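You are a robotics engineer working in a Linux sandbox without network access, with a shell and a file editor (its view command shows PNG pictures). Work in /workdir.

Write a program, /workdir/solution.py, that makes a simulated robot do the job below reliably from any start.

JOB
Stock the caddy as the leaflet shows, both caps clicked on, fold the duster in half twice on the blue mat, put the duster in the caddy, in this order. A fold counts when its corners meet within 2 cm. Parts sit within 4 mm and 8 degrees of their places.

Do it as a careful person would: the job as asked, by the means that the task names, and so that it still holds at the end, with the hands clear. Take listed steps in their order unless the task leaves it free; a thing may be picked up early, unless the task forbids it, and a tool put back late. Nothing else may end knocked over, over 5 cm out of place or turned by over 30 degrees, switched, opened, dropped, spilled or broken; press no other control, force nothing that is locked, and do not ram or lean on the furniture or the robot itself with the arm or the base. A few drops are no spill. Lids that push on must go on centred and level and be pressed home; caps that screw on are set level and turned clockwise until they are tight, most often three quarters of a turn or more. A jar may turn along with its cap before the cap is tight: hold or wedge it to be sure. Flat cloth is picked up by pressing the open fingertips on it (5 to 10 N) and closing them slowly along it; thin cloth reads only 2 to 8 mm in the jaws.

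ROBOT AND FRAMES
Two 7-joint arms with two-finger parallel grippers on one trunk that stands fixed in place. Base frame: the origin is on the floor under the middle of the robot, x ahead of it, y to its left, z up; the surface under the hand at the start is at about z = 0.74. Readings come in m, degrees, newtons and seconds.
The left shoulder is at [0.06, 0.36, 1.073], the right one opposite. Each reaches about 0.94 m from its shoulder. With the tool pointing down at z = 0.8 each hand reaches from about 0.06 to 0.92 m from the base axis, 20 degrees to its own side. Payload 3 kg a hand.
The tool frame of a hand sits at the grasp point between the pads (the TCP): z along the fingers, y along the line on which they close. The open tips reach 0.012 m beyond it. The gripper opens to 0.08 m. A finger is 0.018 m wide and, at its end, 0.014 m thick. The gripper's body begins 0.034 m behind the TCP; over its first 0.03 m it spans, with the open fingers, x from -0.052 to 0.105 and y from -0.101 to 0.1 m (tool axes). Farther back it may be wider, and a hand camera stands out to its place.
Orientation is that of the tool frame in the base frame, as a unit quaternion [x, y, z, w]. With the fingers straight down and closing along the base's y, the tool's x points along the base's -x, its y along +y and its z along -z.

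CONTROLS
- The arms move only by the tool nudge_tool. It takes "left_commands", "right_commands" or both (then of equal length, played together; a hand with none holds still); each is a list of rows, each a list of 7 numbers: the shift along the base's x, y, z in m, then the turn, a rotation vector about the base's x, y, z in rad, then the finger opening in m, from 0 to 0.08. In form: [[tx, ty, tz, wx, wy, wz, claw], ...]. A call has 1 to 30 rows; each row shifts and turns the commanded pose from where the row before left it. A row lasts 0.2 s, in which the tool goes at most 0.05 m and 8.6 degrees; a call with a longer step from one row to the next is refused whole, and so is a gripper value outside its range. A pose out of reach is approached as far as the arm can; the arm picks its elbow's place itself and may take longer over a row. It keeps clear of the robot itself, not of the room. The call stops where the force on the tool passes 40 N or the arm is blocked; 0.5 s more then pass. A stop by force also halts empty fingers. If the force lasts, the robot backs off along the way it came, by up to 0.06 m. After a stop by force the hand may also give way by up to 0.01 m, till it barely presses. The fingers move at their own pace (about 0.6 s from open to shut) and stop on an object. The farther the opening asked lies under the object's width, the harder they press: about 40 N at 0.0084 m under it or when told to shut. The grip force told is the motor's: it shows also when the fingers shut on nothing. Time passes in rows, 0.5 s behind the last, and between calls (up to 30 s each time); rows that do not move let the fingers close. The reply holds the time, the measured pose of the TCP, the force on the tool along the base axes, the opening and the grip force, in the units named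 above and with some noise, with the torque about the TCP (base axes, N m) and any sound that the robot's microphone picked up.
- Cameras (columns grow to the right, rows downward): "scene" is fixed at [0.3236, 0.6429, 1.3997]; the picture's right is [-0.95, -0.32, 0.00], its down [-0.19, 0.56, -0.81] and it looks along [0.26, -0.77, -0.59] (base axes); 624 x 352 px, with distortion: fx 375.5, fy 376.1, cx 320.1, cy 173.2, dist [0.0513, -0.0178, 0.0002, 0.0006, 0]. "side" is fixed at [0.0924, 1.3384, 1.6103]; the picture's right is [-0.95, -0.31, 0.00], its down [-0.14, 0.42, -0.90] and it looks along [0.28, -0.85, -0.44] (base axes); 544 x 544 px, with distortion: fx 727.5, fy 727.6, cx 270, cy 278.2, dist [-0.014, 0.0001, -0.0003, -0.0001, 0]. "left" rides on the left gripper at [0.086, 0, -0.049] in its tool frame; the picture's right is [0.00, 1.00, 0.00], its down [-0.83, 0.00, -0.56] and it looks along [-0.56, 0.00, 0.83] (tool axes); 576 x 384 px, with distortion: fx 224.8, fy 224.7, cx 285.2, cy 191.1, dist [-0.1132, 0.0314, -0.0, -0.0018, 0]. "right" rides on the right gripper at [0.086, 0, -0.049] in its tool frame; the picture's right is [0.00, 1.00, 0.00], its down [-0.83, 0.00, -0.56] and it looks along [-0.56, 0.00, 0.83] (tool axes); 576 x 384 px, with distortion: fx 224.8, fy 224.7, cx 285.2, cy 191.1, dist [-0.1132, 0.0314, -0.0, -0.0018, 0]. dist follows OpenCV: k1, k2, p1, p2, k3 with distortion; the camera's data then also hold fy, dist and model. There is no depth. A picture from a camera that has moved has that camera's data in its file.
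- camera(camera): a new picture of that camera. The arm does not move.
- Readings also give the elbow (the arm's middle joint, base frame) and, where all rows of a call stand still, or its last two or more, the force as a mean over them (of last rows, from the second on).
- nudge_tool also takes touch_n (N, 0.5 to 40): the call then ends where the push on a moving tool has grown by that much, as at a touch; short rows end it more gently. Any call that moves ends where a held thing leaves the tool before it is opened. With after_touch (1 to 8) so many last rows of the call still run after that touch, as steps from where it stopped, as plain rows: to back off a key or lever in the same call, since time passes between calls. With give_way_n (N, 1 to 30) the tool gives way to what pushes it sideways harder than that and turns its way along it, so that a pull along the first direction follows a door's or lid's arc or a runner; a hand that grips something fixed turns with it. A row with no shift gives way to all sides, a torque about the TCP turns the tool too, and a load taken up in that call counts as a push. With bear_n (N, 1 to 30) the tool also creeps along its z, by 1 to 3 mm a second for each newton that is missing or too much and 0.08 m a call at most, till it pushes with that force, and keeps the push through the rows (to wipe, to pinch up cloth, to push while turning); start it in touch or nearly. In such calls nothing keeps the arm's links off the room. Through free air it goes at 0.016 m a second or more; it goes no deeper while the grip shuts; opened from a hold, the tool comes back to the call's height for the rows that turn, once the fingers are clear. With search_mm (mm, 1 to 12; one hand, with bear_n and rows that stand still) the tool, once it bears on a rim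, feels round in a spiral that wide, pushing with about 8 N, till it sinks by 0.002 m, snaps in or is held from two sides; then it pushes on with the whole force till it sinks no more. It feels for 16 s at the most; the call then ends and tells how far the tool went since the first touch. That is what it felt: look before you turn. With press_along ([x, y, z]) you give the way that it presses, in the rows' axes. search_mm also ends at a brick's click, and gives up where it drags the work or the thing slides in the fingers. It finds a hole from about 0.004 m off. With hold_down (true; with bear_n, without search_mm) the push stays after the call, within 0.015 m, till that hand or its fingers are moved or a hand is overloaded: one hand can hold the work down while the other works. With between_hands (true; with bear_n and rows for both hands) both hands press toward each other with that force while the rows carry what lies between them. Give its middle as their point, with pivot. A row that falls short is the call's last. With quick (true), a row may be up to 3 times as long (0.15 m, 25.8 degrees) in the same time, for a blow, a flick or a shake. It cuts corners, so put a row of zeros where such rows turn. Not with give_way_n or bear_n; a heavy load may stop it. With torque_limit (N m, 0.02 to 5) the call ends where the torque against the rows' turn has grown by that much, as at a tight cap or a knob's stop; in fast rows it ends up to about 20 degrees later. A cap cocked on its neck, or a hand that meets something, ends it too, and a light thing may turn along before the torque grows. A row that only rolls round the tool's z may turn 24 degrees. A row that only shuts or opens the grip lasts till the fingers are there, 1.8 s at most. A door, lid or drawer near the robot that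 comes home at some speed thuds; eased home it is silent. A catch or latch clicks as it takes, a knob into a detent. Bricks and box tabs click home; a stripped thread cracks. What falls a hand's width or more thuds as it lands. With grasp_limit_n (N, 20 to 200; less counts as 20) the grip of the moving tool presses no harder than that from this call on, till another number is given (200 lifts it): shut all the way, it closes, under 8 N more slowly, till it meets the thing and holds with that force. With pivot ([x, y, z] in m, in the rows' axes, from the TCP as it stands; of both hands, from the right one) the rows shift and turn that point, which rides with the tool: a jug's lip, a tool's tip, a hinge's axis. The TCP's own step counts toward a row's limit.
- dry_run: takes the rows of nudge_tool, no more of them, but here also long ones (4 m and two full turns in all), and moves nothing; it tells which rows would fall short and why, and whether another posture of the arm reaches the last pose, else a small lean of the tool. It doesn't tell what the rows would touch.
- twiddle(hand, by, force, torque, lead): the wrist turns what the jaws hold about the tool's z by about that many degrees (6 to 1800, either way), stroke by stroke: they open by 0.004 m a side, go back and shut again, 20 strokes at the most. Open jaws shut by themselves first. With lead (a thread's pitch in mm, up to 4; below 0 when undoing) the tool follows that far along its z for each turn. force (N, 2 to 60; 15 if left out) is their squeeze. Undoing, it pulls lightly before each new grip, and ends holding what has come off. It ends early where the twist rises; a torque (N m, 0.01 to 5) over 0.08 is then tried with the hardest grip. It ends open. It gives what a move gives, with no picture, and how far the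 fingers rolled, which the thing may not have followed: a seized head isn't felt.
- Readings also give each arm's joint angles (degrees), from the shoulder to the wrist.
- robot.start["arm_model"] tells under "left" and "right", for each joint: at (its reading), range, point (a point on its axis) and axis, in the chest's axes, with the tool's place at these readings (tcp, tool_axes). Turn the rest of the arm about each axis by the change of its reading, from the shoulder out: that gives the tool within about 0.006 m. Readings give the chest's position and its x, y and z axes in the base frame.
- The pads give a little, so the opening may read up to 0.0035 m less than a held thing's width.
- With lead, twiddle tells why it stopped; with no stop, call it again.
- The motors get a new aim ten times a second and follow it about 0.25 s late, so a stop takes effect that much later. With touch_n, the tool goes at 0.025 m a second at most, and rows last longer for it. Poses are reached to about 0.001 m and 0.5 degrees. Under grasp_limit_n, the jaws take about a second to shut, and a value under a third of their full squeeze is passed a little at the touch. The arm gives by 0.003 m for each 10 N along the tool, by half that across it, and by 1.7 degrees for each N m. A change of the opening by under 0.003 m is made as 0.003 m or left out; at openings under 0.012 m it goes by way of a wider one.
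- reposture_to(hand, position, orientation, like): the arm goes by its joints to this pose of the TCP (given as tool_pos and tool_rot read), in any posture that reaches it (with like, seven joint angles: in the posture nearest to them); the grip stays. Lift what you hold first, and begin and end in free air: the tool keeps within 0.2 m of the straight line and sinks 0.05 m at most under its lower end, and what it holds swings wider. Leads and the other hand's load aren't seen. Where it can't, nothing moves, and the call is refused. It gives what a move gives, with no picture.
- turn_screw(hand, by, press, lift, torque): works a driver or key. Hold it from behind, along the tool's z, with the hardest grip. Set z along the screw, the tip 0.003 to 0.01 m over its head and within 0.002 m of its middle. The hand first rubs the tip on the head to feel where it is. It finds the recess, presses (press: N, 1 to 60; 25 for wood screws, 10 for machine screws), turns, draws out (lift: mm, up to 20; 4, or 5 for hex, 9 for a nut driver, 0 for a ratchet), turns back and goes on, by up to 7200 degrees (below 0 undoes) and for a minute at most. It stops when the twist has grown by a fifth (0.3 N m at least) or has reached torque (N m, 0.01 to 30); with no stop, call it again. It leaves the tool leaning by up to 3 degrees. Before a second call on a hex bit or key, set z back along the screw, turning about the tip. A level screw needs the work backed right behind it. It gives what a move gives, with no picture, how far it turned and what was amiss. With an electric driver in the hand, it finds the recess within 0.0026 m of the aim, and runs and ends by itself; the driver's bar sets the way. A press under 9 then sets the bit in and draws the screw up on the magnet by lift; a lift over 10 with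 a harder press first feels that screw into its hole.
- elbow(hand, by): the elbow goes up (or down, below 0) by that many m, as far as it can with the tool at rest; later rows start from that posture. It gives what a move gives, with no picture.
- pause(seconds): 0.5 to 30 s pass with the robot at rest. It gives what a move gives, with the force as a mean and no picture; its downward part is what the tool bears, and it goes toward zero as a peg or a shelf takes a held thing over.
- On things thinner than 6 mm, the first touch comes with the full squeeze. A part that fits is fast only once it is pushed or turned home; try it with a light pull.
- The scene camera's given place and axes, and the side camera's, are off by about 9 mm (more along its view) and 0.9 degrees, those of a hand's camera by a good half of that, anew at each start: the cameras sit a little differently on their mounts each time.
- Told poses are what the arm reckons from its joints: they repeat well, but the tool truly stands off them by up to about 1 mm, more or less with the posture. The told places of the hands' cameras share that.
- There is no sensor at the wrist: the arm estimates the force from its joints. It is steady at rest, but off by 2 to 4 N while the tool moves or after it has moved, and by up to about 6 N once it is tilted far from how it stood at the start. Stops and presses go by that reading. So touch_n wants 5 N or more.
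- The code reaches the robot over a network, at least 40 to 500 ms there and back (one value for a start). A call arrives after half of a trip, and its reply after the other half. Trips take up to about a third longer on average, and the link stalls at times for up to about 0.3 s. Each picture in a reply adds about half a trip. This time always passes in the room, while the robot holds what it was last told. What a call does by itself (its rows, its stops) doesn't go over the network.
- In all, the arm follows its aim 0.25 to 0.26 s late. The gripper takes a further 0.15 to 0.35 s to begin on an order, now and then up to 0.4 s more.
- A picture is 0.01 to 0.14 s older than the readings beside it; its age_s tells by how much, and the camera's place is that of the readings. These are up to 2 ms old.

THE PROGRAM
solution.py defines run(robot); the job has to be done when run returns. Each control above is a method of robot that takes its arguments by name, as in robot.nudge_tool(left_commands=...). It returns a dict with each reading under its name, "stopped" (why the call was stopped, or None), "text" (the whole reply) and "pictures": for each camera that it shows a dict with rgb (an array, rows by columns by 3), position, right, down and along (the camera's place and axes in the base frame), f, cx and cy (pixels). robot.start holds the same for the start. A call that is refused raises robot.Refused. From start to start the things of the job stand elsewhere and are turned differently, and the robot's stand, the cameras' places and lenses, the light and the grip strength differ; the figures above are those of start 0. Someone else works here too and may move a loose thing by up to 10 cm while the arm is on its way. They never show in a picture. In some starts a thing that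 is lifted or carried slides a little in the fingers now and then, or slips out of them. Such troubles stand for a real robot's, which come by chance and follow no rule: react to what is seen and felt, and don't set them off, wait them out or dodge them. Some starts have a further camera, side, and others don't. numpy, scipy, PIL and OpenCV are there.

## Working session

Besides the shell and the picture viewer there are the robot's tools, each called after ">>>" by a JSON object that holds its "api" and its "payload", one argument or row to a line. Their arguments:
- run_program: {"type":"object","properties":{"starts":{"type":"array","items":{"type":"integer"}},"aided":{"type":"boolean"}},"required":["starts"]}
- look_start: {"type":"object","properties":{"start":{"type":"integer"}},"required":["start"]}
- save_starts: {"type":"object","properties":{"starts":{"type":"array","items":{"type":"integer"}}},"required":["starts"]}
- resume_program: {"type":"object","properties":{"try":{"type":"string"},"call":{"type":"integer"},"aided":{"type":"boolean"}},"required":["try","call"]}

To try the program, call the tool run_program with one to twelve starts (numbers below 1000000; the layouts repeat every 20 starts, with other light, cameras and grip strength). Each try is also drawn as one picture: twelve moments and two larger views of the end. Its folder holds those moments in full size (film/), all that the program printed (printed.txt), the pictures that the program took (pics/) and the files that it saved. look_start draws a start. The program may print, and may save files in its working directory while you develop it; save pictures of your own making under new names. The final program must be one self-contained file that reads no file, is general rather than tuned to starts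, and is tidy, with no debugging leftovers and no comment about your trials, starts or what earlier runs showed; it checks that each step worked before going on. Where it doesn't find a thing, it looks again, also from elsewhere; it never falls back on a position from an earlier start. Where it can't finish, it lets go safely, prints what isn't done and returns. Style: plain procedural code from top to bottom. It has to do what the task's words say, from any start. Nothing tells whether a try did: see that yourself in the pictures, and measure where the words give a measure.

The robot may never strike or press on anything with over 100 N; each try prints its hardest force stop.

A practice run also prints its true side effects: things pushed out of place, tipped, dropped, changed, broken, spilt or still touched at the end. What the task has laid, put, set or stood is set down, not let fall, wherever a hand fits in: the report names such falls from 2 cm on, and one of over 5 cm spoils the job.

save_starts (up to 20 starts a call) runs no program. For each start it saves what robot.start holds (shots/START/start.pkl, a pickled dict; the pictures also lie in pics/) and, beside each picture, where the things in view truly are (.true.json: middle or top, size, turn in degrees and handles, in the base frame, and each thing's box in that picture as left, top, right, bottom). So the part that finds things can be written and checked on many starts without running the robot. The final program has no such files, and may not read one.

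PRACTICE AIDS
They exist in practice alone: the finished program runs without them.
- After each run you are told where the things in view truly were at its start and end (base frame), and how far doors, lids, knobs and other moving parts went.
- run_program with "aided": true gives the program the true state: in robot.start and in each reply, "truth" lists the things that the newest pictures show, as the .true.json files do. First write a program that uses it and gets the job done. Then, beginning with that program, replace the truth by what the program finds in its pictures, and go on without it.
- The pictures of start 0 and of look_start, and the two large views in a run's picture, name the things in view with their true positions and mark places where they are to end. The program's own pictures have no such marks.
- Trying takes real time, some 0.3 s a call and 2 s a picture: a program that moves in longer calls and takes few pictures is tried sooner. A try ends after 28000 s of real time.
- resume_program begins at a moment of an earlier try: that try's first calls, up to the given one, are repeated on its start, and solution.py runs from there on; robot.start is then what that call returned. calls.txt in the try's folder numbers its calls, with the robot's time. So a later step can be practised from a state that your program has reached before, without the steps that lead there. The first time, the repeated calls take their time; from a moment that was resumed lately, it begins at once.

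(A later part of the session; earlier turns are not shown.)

View /workdir/v/a.png

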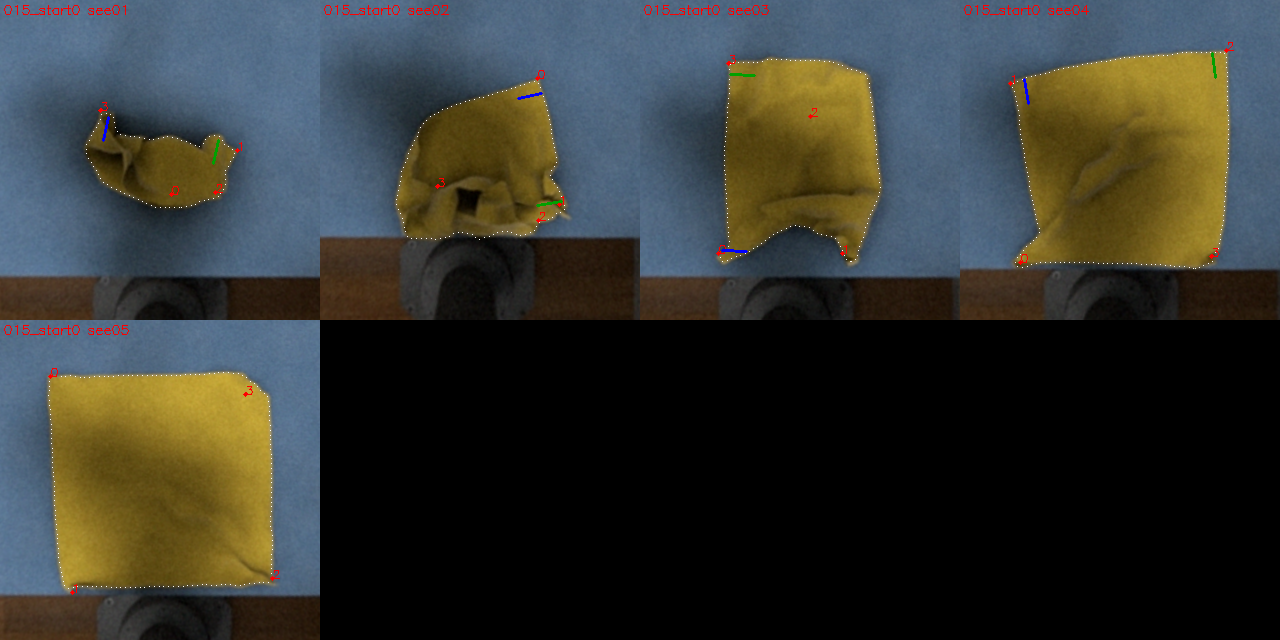

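```bash
cd /workdir && ls && cat b.sh && wc -l src/* && cat src/a_motion.py src/b_vision.py
```

```text
__pycache__
b.sh
dev.py
mont.py
pics
pm.py
prof.py
runs
shots
solution.py
src
start0
t1.py
t2.py
t3.py
t4.py
t5.py
v
cd /workdir; cat src/[a-s]_*.py src/t_common.py src/t_$1.py > solution.py; python -m py_compile solution.py
  138 src/a_motion.py
  181 src/b_vision.py
  252 src/c_things.py
  374 src/d_stock.py
  216 src/e_cloth.py
    8 src/t_cloth.py
   55 src/t_common.py
   12 src/t_elbow.py
   10 src/t_stock.py
 1246 total
"""Stocks the cleaning caddy, spreads and folds the duster and lays it in the caddy."""
import cv2
import numpy as np
from scipy import ndimage
from scipy.optimize import least_squares
from scipy.spatial.transform import Rotation

TABLE = 0.74
UP = np.array([0.0, 0.0, 1.0])
DOWN = Rotation.from_quat([0, 1, 0, 0])
OPEN = 0.08
TIP = 0.012                      # from the TCP to the fingertips
HANDS = ("left", "right")
SHOULDERS = {"left": np.array([0.06, 0.36, 1.073]), "right": np.array([0.06, -0.36, 1.073])}


# ---------------------------------------------------------------- moving the hands

def at(xy, height):
    """The point that lies so high above the table."""
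    return np.array([xy[0], xy[1], TABLE + height])


def unit(v):
    return np.asarray(v, float) / max(np.linalg.norm(v), 1e-9)


def heading(degrees):
    return np.array([np.cos(np.radians(degrees)), np.sin(np.radians(degrees))])


def bearing(v):
    return np.degrees(np.arctan2(v[1], v[0]))


def wrap(degrees, period=360):
    return (degrees + period / 2) % period - period / 2


def facing(yaw, lean=0.0, roll=0.0):
    """Fingers down and the camera looking toward yaw; lean swings the fingertips that way."""
    return Rotation.from_euler("ZYX", [yaw, -lean, roll], degrees=True) * DOWN


def tool_pos(job, hand):
    return np.array(job["now"][hand + "_tool_pos"])


def tool_rot(job, hand):
    return Rotation.from_quat(job["now"][hand + "_tool_rot"])


def tool_angles(job, hand):
    """The yaw, lean and roll that facing() takes."""
    yaw, pitch, roll = (tool_rot(job, hand) * DOWN.inv()).as_euler("ZYX", degrees=True)
    middle = middle_yaw(hand, tool_pos(job, hand))
    return np.array([middle + wrap(yaw - middle), -pitch, roll])


def middle_yaw(hand, place):
    """The yaw at which the last joint is in the middle of its range."""
    return bearing(place[:2] - SHOULDERS[hand][:2]) + (45 if hand == "right" else -45)


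def jaw_width(job, hand):
    return job["now"][hand + "_gripper_width"]


def tool_force(job, hand):
    return np.array(job["now"][hand + "_wrist_force"])


def play(job, rows, **options):
    """Plays rows ({hand: rows}) in as many calls as it takes; returns why they stopped, or None."""
    count = len(next(iter(rows.values())))
    for first in range(0, count, 30):
        commands = {hand + "_commands": [[float(v) for v in row] for row in own[first:first + 30]]
                    for hand, own in rows.items()}
        job["now"] = job["robot"].nudge_tool(**commands, **options)
        for hand in rows:
            job["claw"][hand] = commands[hand + "_commands"][-1][6]
        job["heard"] += str(job["now"].get("heard", ""))
        if job["now"]["stopped"]:
            return job["now"]["stopped"]
    return None


def follow(job, paths, step=0.04, claw=None, rest=0, **options):
    """Leads the hands together through their waypoints, {hand: [(place, angles or None), ...]}."""
    rows = {hand: [] for hand in paths}
    place = {hand: tool_pos(job, hand) for hand in paths}
    angles = {hand: tool_angles(job, hand) for hand in paths}
    opening = {hand: job["claw"][hand] if claw is None else claw for hand in paths}
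    for leg in zip(*paths.values()):
        shift, turn = {}, {}
        for hand, (goal, goal_angles) in zip(paths, leg):
            shift[hand] = goal - place[hand]
            turn[hand] = np.zeros(3)
            if goal_angles is not None:
                turn[hand] = np.append(goal_angles, [0, 0])[:3] - angles[hand]
        count = int(max(max(np.linalg.norm(shift[h]) / step, np.abs(turn[h]).sum() / 8.2) for h in paths)) + 1
        for hand in paths:
            for _ in range(count):
                before = facing(*angles[hand])
                angles[hand] = angles[hand] + turn[hand] / count
                swing = (facing(*angles[hand]) * before.inv()).as_rotvec()
                rows[hand].append([*shift[hand] / count, *swing, opening[hand]])
            place[hand] = place[hand] + shift[hand]
    for hand in paths:
        rows[hand] += [[0] * 6 + [opening[hand]]] * rest
    return play(job, rows, **options)


def move(job, hand, place, angles=None, **options):
    return follow(job, {hand: [(np.asarray(place, float), angles)]}, **options)


def shift(job, hand, by, **options):
    return move(job, hand, tool_pos(job, hand) + by, **options)


def set_claw(job, hands, opening, rows=2, **options):
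    return play(job, {hand: [[0] * 6 + [opening]] * rows for hand in hands}, **options)


def tuck_elbow(job, hand):
    """Brings the elbow back in where it has swung outward; the tool stays."""
    outward = 1 if hand == "right" else -1
    joints = np.array(job["now"][hand + "_joint angles"], float)
    if outward * joints[2] < 9:
        return None
    joints[[0, 2]] += (joints[2] + 12 * outward) * np.array([1, -1])
    try:
        job["now"] = job["robot"].reposture_to(hand=hand, position=tool_pos(job, hand).tolist(),
                                               orientation=tool_rot(job, hand).as_quat().tolist(), like=joints.tolist())
    except job["robot"].Refused:
        return None
    return job["now"]["stopped"]


# ---------------------------------------------------------------- pictures

CAMERA_PLACE = np.array([0.086, 0.0, -0.0487])   # of a hand's camera, in the tool frame
CAMERA_TURN = Rotation.from_euler("ZYX", [90, 0, -34.23], degrees=True)

# log(red / green) and log(blue / green) of each colour, and how far each may stray
TINTS = {
    "blue": (-0.25, 0.20, 0.08, 0.08), "grey": (0.02, -0.05, 0.10, 0.12),
    "teal": (-0.48, 0.08, 0.17, 0.09), "lilac": (-0.14, 0.19, 0.06, 0.09),
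    "green": (-0.70, -0.43, 0.27, 0.18), "red": (1.05, 0.08, 0.45, 0.22),
    "orange": (0.68, -0.90, 0.22, 0.40),
}


def make_view(job, camera, picture):
    """A picture with its camera's place and its colours balanced on the blue mat."""
    rgb = picture["rgb"].astype(np.float32)
    logs = np.log(cv2.GaussianBlur(rgb, (0, 0), 1.0) + 4)
    tint = logs[..., ::2] - logs[..., 1:2]
    light = logs.mean(axis=2)
    bluish = (tint[..., 0] < -0.12) & (tint[..., 1] > 0.08)
    if bluish.mean() > 0.04:
        job["balance"][camera] = (np.median(tint[bluish], axis=0) - TINTS["blue"][:2], np.median(light[bluish]))
    cast, mat_light = job["balance"].get(camera, (0.0, np.median(light)))
    tint = (tint - cast).astype(np.float32)
    light = light - mat_light
    masks = {name: 1 / (1 + (((tint[..., 0] - a) / da) ** 2 + ((tint[..., 1] - b) / db) ** 2) ** 2)
             for name, (a, b, da, db) in TINTS.items()}
    masks["white"] = masks["grey"] * np.clip((light + 0.45) / 0.4, 0, 1)
    masks["dark"] = masks["grey"] * np.clip(-light / 0.25, 0, 1)
    masks["yellow"] = (np.clip((-0.3 - tint[..., 1]) / 0.2, 0, 1) * (tint[..., 0] > -0.05)
                       * (tint[..., 0] < 0.05 - 0.3 * tint[..., 1]))
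    masks["black"] = np.clip((-0.35 - light) / 0.3, 0, 1) * (np.abs(tint - (0.1, -0.05)).max(axis=2) < 0.22)
    told = {"place": np.array(picture["position"], float),
            "axes": np.array([picture["right"], picture["down"], picture["along"]], float)}
    lens = np.array([[picture["f"], 0, picture["cx"]], [0, picture.get("fy", picture["f"]), picture["cy"]], [0, 0, 1]])
    view = {"told": told, "lens": lens, "dist": np.array(picture.get("dist", np.zeros(5)), float),
            "smooth": cv2.GaussianBlur(rgb, (0, 0), 0.7), "tint": tint, "light": light, "masks": masks}
    view = mounted(view, job["mount"][camera])
    masks["seen"] = clear_of_fingers(job, camera, view)
    return view


def mounted(view, mount):
    """The view with its camera shifted (mm) and turned (degrees) on its mount."""
    told = view["told"]
    return {**view, "place": told["place"] + mount[:3] / 1000 @ told["axes"],
            "axes": Rotation.from_rotvec(mount[3:], degrees=True).as_matrix() @ told["axes"]}


def clear_of_fingers(job, hand, view):
    """1 where the hand's own fingers are not in its camera's way."""
    clear = np.ones(view["light"].shape, np.float32)
    half = jaw_width(job, hand) / 2
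    for side in (-1, 1):
        finger = [(x, side * (half + y), z) for x in (-0.011, 0.011)
                  for y, z in ((-0.001, 0.014), (0.016, 0.014), (0.03, -0.04), (-0.001, -0.04))]
        outline = project(view, tool_pos(job, hand) + tool_rot(job, hand).apply(finger))
        cv2.fillConvexPoly(clear, cv2.convexHull(outline.astype(np.int32)), 0)
    return clear


def look(job, hand):
    """A new view of the hand's camera, whose place also tells where the tool has come to rest."""
    picture = job["robot"].camera(camera=hand)["pictures"][hand]
    turn = Rotation.from_matrix(np.array([picture["right"], picture["down"], picture["along"]], float).T) * CAMERA_TURN.inv()
    job["now"] = {**job["now"], hand + "_tool_pos": picture["position"] - turn.apply(CAMERA_PLACE), hand + "_tool_rot": turn.as_quat()}
    return make_view(job, hand, picture)


def project(view, points):
    """The pixels of points; those behind or far beside the camera land outside the picture."""
    local = (points - view["place"]) @ view["axes"].T
    depth = np.maximum(local[..., 2], 1e-4)
    x, y = np.clip(local[..., 0] / depth, -3, 3), np.clip(local[..., 1] / depth, -3, 3)
    k1, k2, p1, p2, k3 = view["dist"]
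    rr = x * x + y * y
    gain = 1 + rr * (k1 + rr * (k2 + rr * k3))
    lens = view["lens"]
    return np.stack([lens[0, 0] * (x * gain + 2 * p1 * x * y + p2 * (rr + 2 * x * x)) + lens[0, 2],
                     lens[1, 1] * (y * gain + 2 * p2 * x * y + p1 * (rr + 2 * y * y)) + lens[1, 2]], axis=-1)


def sample(image, pixels):
    """The image's values at a two-dimensional array of pixels, 0 outside it."""
    pixels = pixels.astype(np.float32)
    return np.concatenate([cv2.remap(image, pixels[i:i + 30000], None, cv2.INTER_LINEAR)
                           for i in range(0, len(pixels), 30000)])


def placed(points, poses):
    """Points of a thing (heights from the table) at each of its poses (x, y, yaw)."""
    points, poses = np.asarray(points, float), np.asarray(poses, float)[..., None, :]
    cos, sin = np.cos(np.radians(poses[..., 2])), np.sin(np.radians(poses[..., 2]))
    x = poses[..., 0] + cos * points[:, 0] - sin * points[:, 1]
    y = poses[..., 1] + sin * points[:, 0] + cos * points[:, 1]
    return np.stack([x, y, np.broadcast_to(TABLE + points[:, 2], x.shape)], axis=-1)


def grid(*ranges):
    return np.stack(np.meshgrid(*ranges, indexing="ij"), axis=-1).reshape(-1, len(ranges)).astype(float)


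def colour_match(view, pattern):
    """How well a pattern, [(colour, points for each pose), ...], shows at each pose, and how much is in sight."""
    match, sight = 1.0, 1.0
    for colour, points in pattern:
        pixels = project(view, points)
        seen = sample(view["masks"]["seen"], pixels)
        shown = (sample(view["masks"][colour.removeprefix("not ")], pixels) * seen).sum(axis=1) / (seen.sum(axis=1) + 1e-3)
        if colour.startswith("not "):
            match = match * (1 - shown)
        else:
            match, sight = match * shown, np.minimum(sight, seen.mean(axis=1))
    return match ** (2 / len(pattern)), sight


def best_pose(rate, middle, span, step, rounds=3):
    """The best rated pose on a grid that is refined round by round, and its rating."""
    middle, span, step = (np.array(v, float) for v in (middle, span, step))
    for _ in range(rounds):
        poses = middle + grid(*[s * np.arange(-round(w / s), round(w / s) + 1) for w, s in zip(span, step)])
        rating = rate(poses)
        near_best = (rating >= 0.99 * rating.max()) & np.all(np.abs(poses - poses[rating.argmax()]) <= 3 * step, axis=1)
        middle, span, step = poses[near_best].mean(axis=0), np.minimum(span, 1.2 * step), 0.4 * step
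    return middle, rating.max()


def find_pattern(views, pattern, middle, span, step, rounds=3):
    def rate(poses):
        posed = [(colour, placed(points, poses)) for colour, points in pattern]
        match, sight = np.array([colour_match(view, posed) for view in views]).transpose(1, 0, 2)
        return (match * sight).sum(axis=0) / np.maximum(sight.sum(axis=0), 0.5)
    return best_pose(rate, middle, span, step, rounds)


def nearby_edges(view, points, tangents, visible, reach):
    """For each point of an outline the picture's edge next to it: its pixel, normal and weight."""
    pixels = project(view, points)
    along = project(view, points + 1e-4 * tangents) - pixels
    along /= np.linalg.norm(along, axis=1, keepdims=True) + 1e-12
    normals = along[:, ::-1] * (1, -1)
    steps = np.arange(-reach - 1, reach + 1.01, 0.25)
    lines = pixels[:, None] + steps[:, None] * normals[:, None]
    colours = sum(sample(view["smooth"], lines + k * along[:, None]) for k in (-1.5, 0, 1.5)) / 3
    slope = ndimage.gaussian_filter1d(colours, 2.0, axis=1, order=1, mode="nearest") * 4
    grey = slope.mean(axis=2, keepdims=True)
    strength = np.sqrt(grey[..., 0] ** 2 + 4 * ((slope - grey) ** 2).sum(axis=2))
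    peaks = (strength >= np.roll(strength, 1, 1)) & (strength >= np.roll(strength, -1, 1)) & (np.abs(steps) <= reach)
    best = (strength * peaks * np.exp(-0.5 * (steps / reach) ** 2)).argmax(axis=1).clip(1, len(steps) - 2)
    before, top, after = (strength[np.arange(len(best)), best + k] for k in (-1, 0, 1))
    offset = steps[best] + 0.125 * np.clip((after - before) / np.maximum(2 * top - before - after, 1e-6), -1, 1)
    height, width = view["light"].shape
    inside = np.all((lines[:, [0, -1]] > 2) & (lines[:, [0, -1]] < (width - 3, height - 3)), axis=(1, 2))
    weights = np.clip((top - 1.0) / 3, 0, 1) * peaks.any(axis=1) * inside * visible
    return pixels + offset[:, None] * normals, normals, weights, inside * visible


def fit_outlines(outlines, start, spread, reaches=(5, 3, 2)):
    """Fits values so that outlines(values), [(view, points, tangents, visible), ...], lie on edges.

    Returns the values and the share of the outlines in sight that found an edge."""
    values = start = np.array(start, float)

    def misses(trial):
        return np.concatenate([((project(view, points) - pixels) * normals).sum(axis=1)
                               for (view, points, _, _), (pixels, normals, _, _) in zip(outlines(trial), edges)])

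    def costs(scaled):
        miss = misses(start + scaled * spread)
        soft = reach / 4
        return np.append(weights * np.sign(miss) * soft * np.sqrt(np.log1p((miss / soft) ** 2)), 0.5 * scaled)

    for reach in reaches:
        edges = [nearby_edges(*outline, reach) for outline in outlines(values)]
        weights = np.concatenate([edge[2] for edge in edges])
        values = start + spread * least_squares(costs, (values - start) / spread, method="lm", max_nfev=150).x
    in_sight = sum(edge[3].sum() for edge in edges)
    return values, ((np.abs(misses(values)) < 1.0) & (weights > 0.1)).sum() / max(in_sight, 20)
```

```bash
cd /workdir && cat src/c_things.py
```

```text
# ---------------------------------------------------------------- the things on the mat

MAT_SIZE = np.array([0.692, 0.717])
LEAFLET_HALF = 0.21
LEAFLET_RISE = np.array([0.134, 0.0, 0.265])     # from the foot of the board to its top

# The caddy's frame: the middle of the block with the holes, x away from the tray.
BLOCK_HALF = (0.032, 0.092)
BLOCK_TOP = 0.024
FLOOR = 0.004
TRAY_MIDDLE = -0.124
HOLES = [(0.066, 0.0168), (0.015, 0.0138), (-0.031, 0.0108), (-0.072, 0.0098)]     # y and radius

# In the leaflet's order, lengths in mm. bands: colour, from, to, radius; walls: from, to, radius;
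# rings (edges on the near side) and crowns (edges on the far side): height, radius.
PARTS = {
    "screen spray": {
        "hole": 0, "radius": 16, "height": 96, "grip": 64,
        "bands": [("teal", 53, 68, 16), ("white", 28, 48, 16), ("white", 80, 93, 5)],
        "walls": [(4, 64, 16.1), (76, 82, 9.5), (85, 94, 6)],
        "rings": [(1, 15.5), (26, 16), (50, 16), (74.2, 9.5)], "crowns": [(96, 5.5)]},
    "spray cap": {
        "on": "screen spray", "seat": 74, "radius": 12.5, "height": 26, "grip": 17,
        "bands": [("orange", 8, 22, 11), ("orange", 26, 26, -7)],
        "walls": [(2, 24, 12.5)], "rings": [(0, 12.5)], "crowns": [(25.5, 12.1)]},
    "swab tube": {
        "hole": 1, "radius": 13, "height": 71, "grip": 54,
        "bands": [("green", 31, 57, 13), ("white", 64, 70, 8)],
        "walls": [(4, 60, 13.1), (64, 68, 10.7)], "rings": [(1, 12.5), (28, 13), (60, 13)], "crowns": []},
    "tube cap": {
        "on": "swab tube", "seat": 62, "radius": 13.5, "height": 17, "grip": 14,
        "bands": [("green", 6, 14, 12), ("green", 17, 17, -8)],
        "walls": [(2, 15, 13.5)], "rings": [(0, 13.5)], "crowns": [(16.5, 13.1)]},
    "dusting brush": {
        "hole": 2, "radius": 10, "height": 75, "grip": 44,
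        "bands": [("red", 12, 36, 10), ("black", 56, 70, 8)],
        "walls": [(4, 46, 10)], "rings": [(1, 9.5), (40, 10)], "crowns": []},
    "key cleaner": {
        "hole": 3, "radius": 9, "height": 80, "grip": 58,
        "bands": [("lilac", 22, 52, 9), ("white", 63, 77, 7)],
        "walls": [(4, 77, 9)], "rings": [(0, 8.5), (58, 9)], "crowns": [(80, 7.7)]},
}


def find_mat(views, rough=None):
    """The mat's near right corner and its yaw."""
    def border(inset):
        ahead, across = np.linspace(0.03, 0.33, 8), np.linspace(0.03, MAT_SIZE[1] - 0.03, 16)
        return np.vstack([grid(inset, across, 0), grid(ahead, inset, 0), grid(ahead, MAT_SIZE[1] - inset, 0)])

    def pattern(insets):
        return [("blue", border(np.array(insets))), ("not blue", border(-np.array(insets)))]

    if rough is None:
        rough, _ = find_pattern(views, pattern([0.02]), (0.4, -0.5, 0), (0.36, 0.36, 16), (0.02, 0.02, 4), 1)
    return find_pattern(views, pattern([0.003, 0.008, 0.016]), rough, (0.024, 0.024, 4), (0.006, 0.006, 1), 2)


def on_mat(job, points):
    """Points as distances from the mat's near edge and from its right edge."""
    mat = job["mat"]
    return (np.asarray(points)[..., :2] - mat[:2]) @ np.array([heading(mat[2]), heading(mat[2] + 90)]).T


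def mat_point(job, ahead, left):
    return placed([(ahead, left, 0)], job["mat"])[0, :2]


def board_points(across, up):
    return np.array([(0, y, 0) + k * LEAFLET_RISE for y in across for k in up])


def find_leaflet(job, views):
    """The middle of the foot of the leaflet's board, and its yaw."""
    def pattern(insets):
        insets, across, up = np.array(insets), np.linspace(-0.18, 0.18, 7), (0.05, 0.12, 0.2)
        return [("grey", board_points(across, insets / 0.3)), ("blue", grid(-insets, across, 0)),
                ("grey", board_points(np.append(insets - LEAFLET_HALF, LEAFLET_HALF - insets), up)),
                ("not white", board_points(np.append(-insets - LEAFLET_HALF, LEAFLET_HALF + insets), up))]

    middle = (*mat_point(job, 0.44, 0.38), job["mat"][2])
    rough, _ = find_pattern(views, pattern([0.016]), middle, (0.16, 0.2, 20), (0.015, 0.015, 4), 1)
    return find_pattern(views, pattern([0.002, 0.006, 0.012]), rough, (0.02, 0.02, 4), (0.005, 0.005, 1), 2)


def find_caddy(views, middle, span):
    def pattern(inset):
        x, y = BLOCK_HALF
        back = TRAY_MIDDLE - y
        around = np.vstack([grid(np.linspace(back, x, 6), (-y - inset, y + inset), 0.012),
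                            grid((back - inset, x + inset), np.linspace(-y, y, 5), 0.012)])
        return [("dark", grid((inset - x, x - inset), np.linspace(inset - y, y - inset, 5), BLOCK_TOP)),
                ("white", grid(TRAY_MIDDLE + np.array([-0.06, 0, 0.06]), (-0.06, 0, 0.06), FLOOR)),
                ("not grey", around)]

    rough, _ = find_pattern(views, pattern(0.018), middle, span, (0.02, 0.02, 12), 2)
    return find_pattern(views, pattern(0.01) + pattern(0.004), rough, (0.012, 0.012, 6), (0.004, 0.004, 2), 2)


def hidden_by_parts(job, view, points, but=None):
    """Which points lie behind one of the standing parts."""
    hidden = np.zeros(len(points), bool)
    rays = view["place"] - points
    for name, (foot, axis) in job["parts"].items():
        if axis[2] > 0.5 and but not in (name, PARTS[name].get("on")) and name != PARTS.get(but, {}).get("on"):
            share = np.clip(((foot - points)[:, :2] * rays[:, :2]).sum(1) / (rays[:, :2] ** 2).sum(1), 0, 1)
            limit = (foot[2] + PARTS[name]["height"] / 1000 - points[:, 2]) / rays[:, 2]
            nearest = points + np.minimum(share, limit)[:, None] * rays
            gap = np.linalg.norm((nearest - foot)[:, :2], axis=1)
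            hidden |= (limit > 0) & (gap < PARTS[name]["radius"] / 1000 + 0.003)
    return hidden


def hull_of(name, foot, axis):
    """Points all round a part."""
    side = unit(np.cross(axis, (0.6, 0.0, 0.8)))
    return np.array([foot + (z * axis + PARTS[name]["radius"] * heading(turn) @ [side, np.cross(axis, side)]) / 1000
                     for z in np.linspace(0, PARTS[name]["height"], 6) for turn in range(0, 360, 30)])


def past_others(job, view, name):
    """The view without what the other known parts cover."""
    seen = view["masks"]["seen"].copy()
    for other, pose in job["parts"].items():
        hull = hull_of(other, *pose)
        if other != name and np.all((hull - view["place"]) @ view["axes"][2] > 0.01):
            cv2.fillConvexPoly(seen, cv2.convexHull(project(view, hull).astype(np.int32)), 0)
    return {**view, "masks": {**view["masks"], "seen": seen}}


def caddy_outline(view, pose):
    """The rims of the holes and those edges of the block that stand against the mat."""
    turn = np.linspace(0, 2 * np.pi, 24, endpoint=False)
    ring = np.c_[np.cos(turn), np.sin(turn), 0 * turn]
    x, y = BLOCK_HALF
    points = [(0, middle, BLOCK_TOP) + radius * ring for middle, radius in HOLES]
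    outward = [ring] * len(HOLES)
    for edge, normal in ((grid(x, np.linspace(0.008 - y, y - 0.008, 24), BLOCK_TOP), (1, 0, 0)),
                         (grid(np.linspace(0.008 - x, x - 0.008, 10), y, BLOCK_TOP), (0, 1, 0)),
                         (grid(np.linspace(0.008 - x, x - 0.008, 10), -y, BLOCK_TOP), (0, -1, 0))):
        points.append(edge)
        outward.append(np.tile(normal, (len(edge), 1)))
    points = placed(np.vstack(points), pose)
    outward = Rotation.from_euler("z", pose[2], degrees=True).apply(np.vstack(outward))
    visible = ((view["place"] - points) * outward).sum(axis=1) < -0.01
    visible[:len(HOLES) * len(turn)] = True
    return view, points, np.cross(UP, outward), visible


def unhidden(job, outline, but=None):
    """Which points of an outline neither the fingers nor other parts cover."""
    view, points = outline[:2]
    return (sample(view["masks"]["seen"], project(view, points)[None])[0] > 0.5) & ~hidden_by_parts(job, view, points, but)


def fit_caddy(job, views, pose, mount=None):
    """The caddy's exact pose; given a mount, that of the camera is fitted along and follows the pose."""
    clear = [caddy_outline(view, pose)[3] & unhidden(job, caddy_outline(view, pose)) for view in views]

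    def outlines(values):
        return [(*caddy_outline(view if mount is None else mounted(view, values[3:]), values[:3])[:3], visible)
                for view, visible in zip(views, clear)]

    if mount is None:
        return fit_outlines(outlines, pose, np.array([0.01, 0.01, 5]))
    return fit_outlines(outlines, [*pose, *mount], np.array([0.01, 0.01, 5, 4, 4, 4, 0.4, 0.4, 0.4]), (10, 7, 4, 2, 2))


def part_pattern(name):
    """Where the colours of a standing part show to a camera that lies toward x."""
    pattern = [(colour, np.array([(*radius * heading(turn), z) for z in np.linspace(low, high, 3)
                                  for turn in (-35, 0, 35)]) / 1000)
               for colour, low, high, radius in PARTS[name]["bands"]]
    colour, low, high, _ = PARTS[name]["bands"][0]
    beside = PARTS[name]["radius"] + 8
    return pattern + [("not " + colour, grid(0, y, (low, high)) / 1000) for y in (-beside, beside)]


def rate_part(views, name, feet, axes):
    """How much the views look like the part with each foot and axis, and how many of them can tell."""
    feet, axes = np.broadcast_arrays(np.atleast_2d(feet), axes)
    total, count = 0.0, 0.0
    for view in views:
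        toward = view["place"] - feet
        side = np.cross(axes, toward)
        slant = np.linalg.norm(side, axis=1) / np.linalg.norm(toward, axis=1)
        side /= np.linalg.norm(side, axis=1, keepdims=True) + 1e-9
        frames = np.stack([np.cross(side, axes), side, axes], axis=1)
        match, sight = colour_match(view, [(colour, feet[:, None] + points @ frames) for colour, points in part_pattern(name)])
        weight = (sight > 0.7) * (1.0 if "on" in PARTS[name] else np.clip((slant - 0.15) / 0.15, 0, 1))
        total, count = total + match * weight, count + weight
    return total / np.maximum(count, min(len(views), 2)), count


def part_outline(view, name, foot, axis):
    """The outline of a round part and the edges between its colours."""
    part = PARTS[name]
    toward = view["place"] - foot
    toward = toward - (toward @ axis) * axis
    front = unit(toward)
    side = np.cross(axis, front)
    points, tangents = [], []

    def horizon(radius):
        return np.arccos(min(radius / 1000 / np.linalg.norm(toward), 0.95))

    def add(heights, radius, turns, upright):
        heights, turns = np.broadcast_arrays(heights, turns)
        outward = np.outer(np.cos(turns), front) + np.outer(np.sin(turns), side)
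        points.append(foot + (np.outer(heights, axis) + radius * outward) / 1000)
        tangents.append(np.tile(axis, (len(turns), 1)) if upright else np.cross(axis, outward))

    for low, high, radius in part["walls"]:
        for sign in (-1, 1):
            add(np.linspace(low, high, (high - low) // 3 + 2), radius, sign * horizon(radius), True)
    for height, radius in part["rings"]:
        add(height, radius, np.linspace(-0.85, 0.85, 13) * horizon(radius), False)
    for height, radius in part["crowns"]:
        add(height, radius, np.pi + np.linspace(-0.8, 0.8, 13) * (np.pi - horizon(radius)), False)
    return view, np.vstack(points), np.vstack(tangents)


def fit_part(job, views, name, pose_of, starts, spread, above=0.0):
    """The foot and axis, pose_of(values), that fit the edges above a height best, and the share that fits."""
    fits = []
    for start in starts:
        first = [part_outline(view, name, *pose_of(start)) for view in views]
        clear = [unhidden(job, outline, name) & (outline[1][:, 2] > TABLE + above - 0.001) for outline in first]
        fits.append(fit_outlines(
            lambda values: [(*part_outline(view, name, *pose_of(values)), seen) for view, seen in zip(views, clear)],
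            start, np.array(spread)))
    values, share = max(fits, key=lambda fit: fit[1])
    return pose_of(values), share


def find_standing(job, views, name, middle, span):
    """Where near the middle the part most likely stands on the mat: its pose and a rating."""
    views = [past_others(job, view, name) for view in views]

    def rate(places):
        inside = np.all((on_mat(job, places) > 0) & (on_mat(job, places) < MAT_SIZE), axis=1)
        return inside * rate_part(views, name, np.c_[places, np.full(len(places), TABLE)], UP)[0]

    place, rating = best_pose(rate, middle[:2], (span, span), (0.006, 0.006))
    nearest = sorted(views, key=lambda view: np.linalg.norm(view["place"] - at(place, 0))
                     - rate_part([view], name, at(place, 0), UP)[0][0])[:3]
    away = unit(place - nearest[0]["place"][:2])
    pose, share = fit_part(job, nearest, name, lambda xy: (at(xy, 0), UP),
                           [place + k * away for k in (0, -0.004, 0.004)], (0.005, 0.005))
    return pose, rating * min(1.0, share / 0.6)
```

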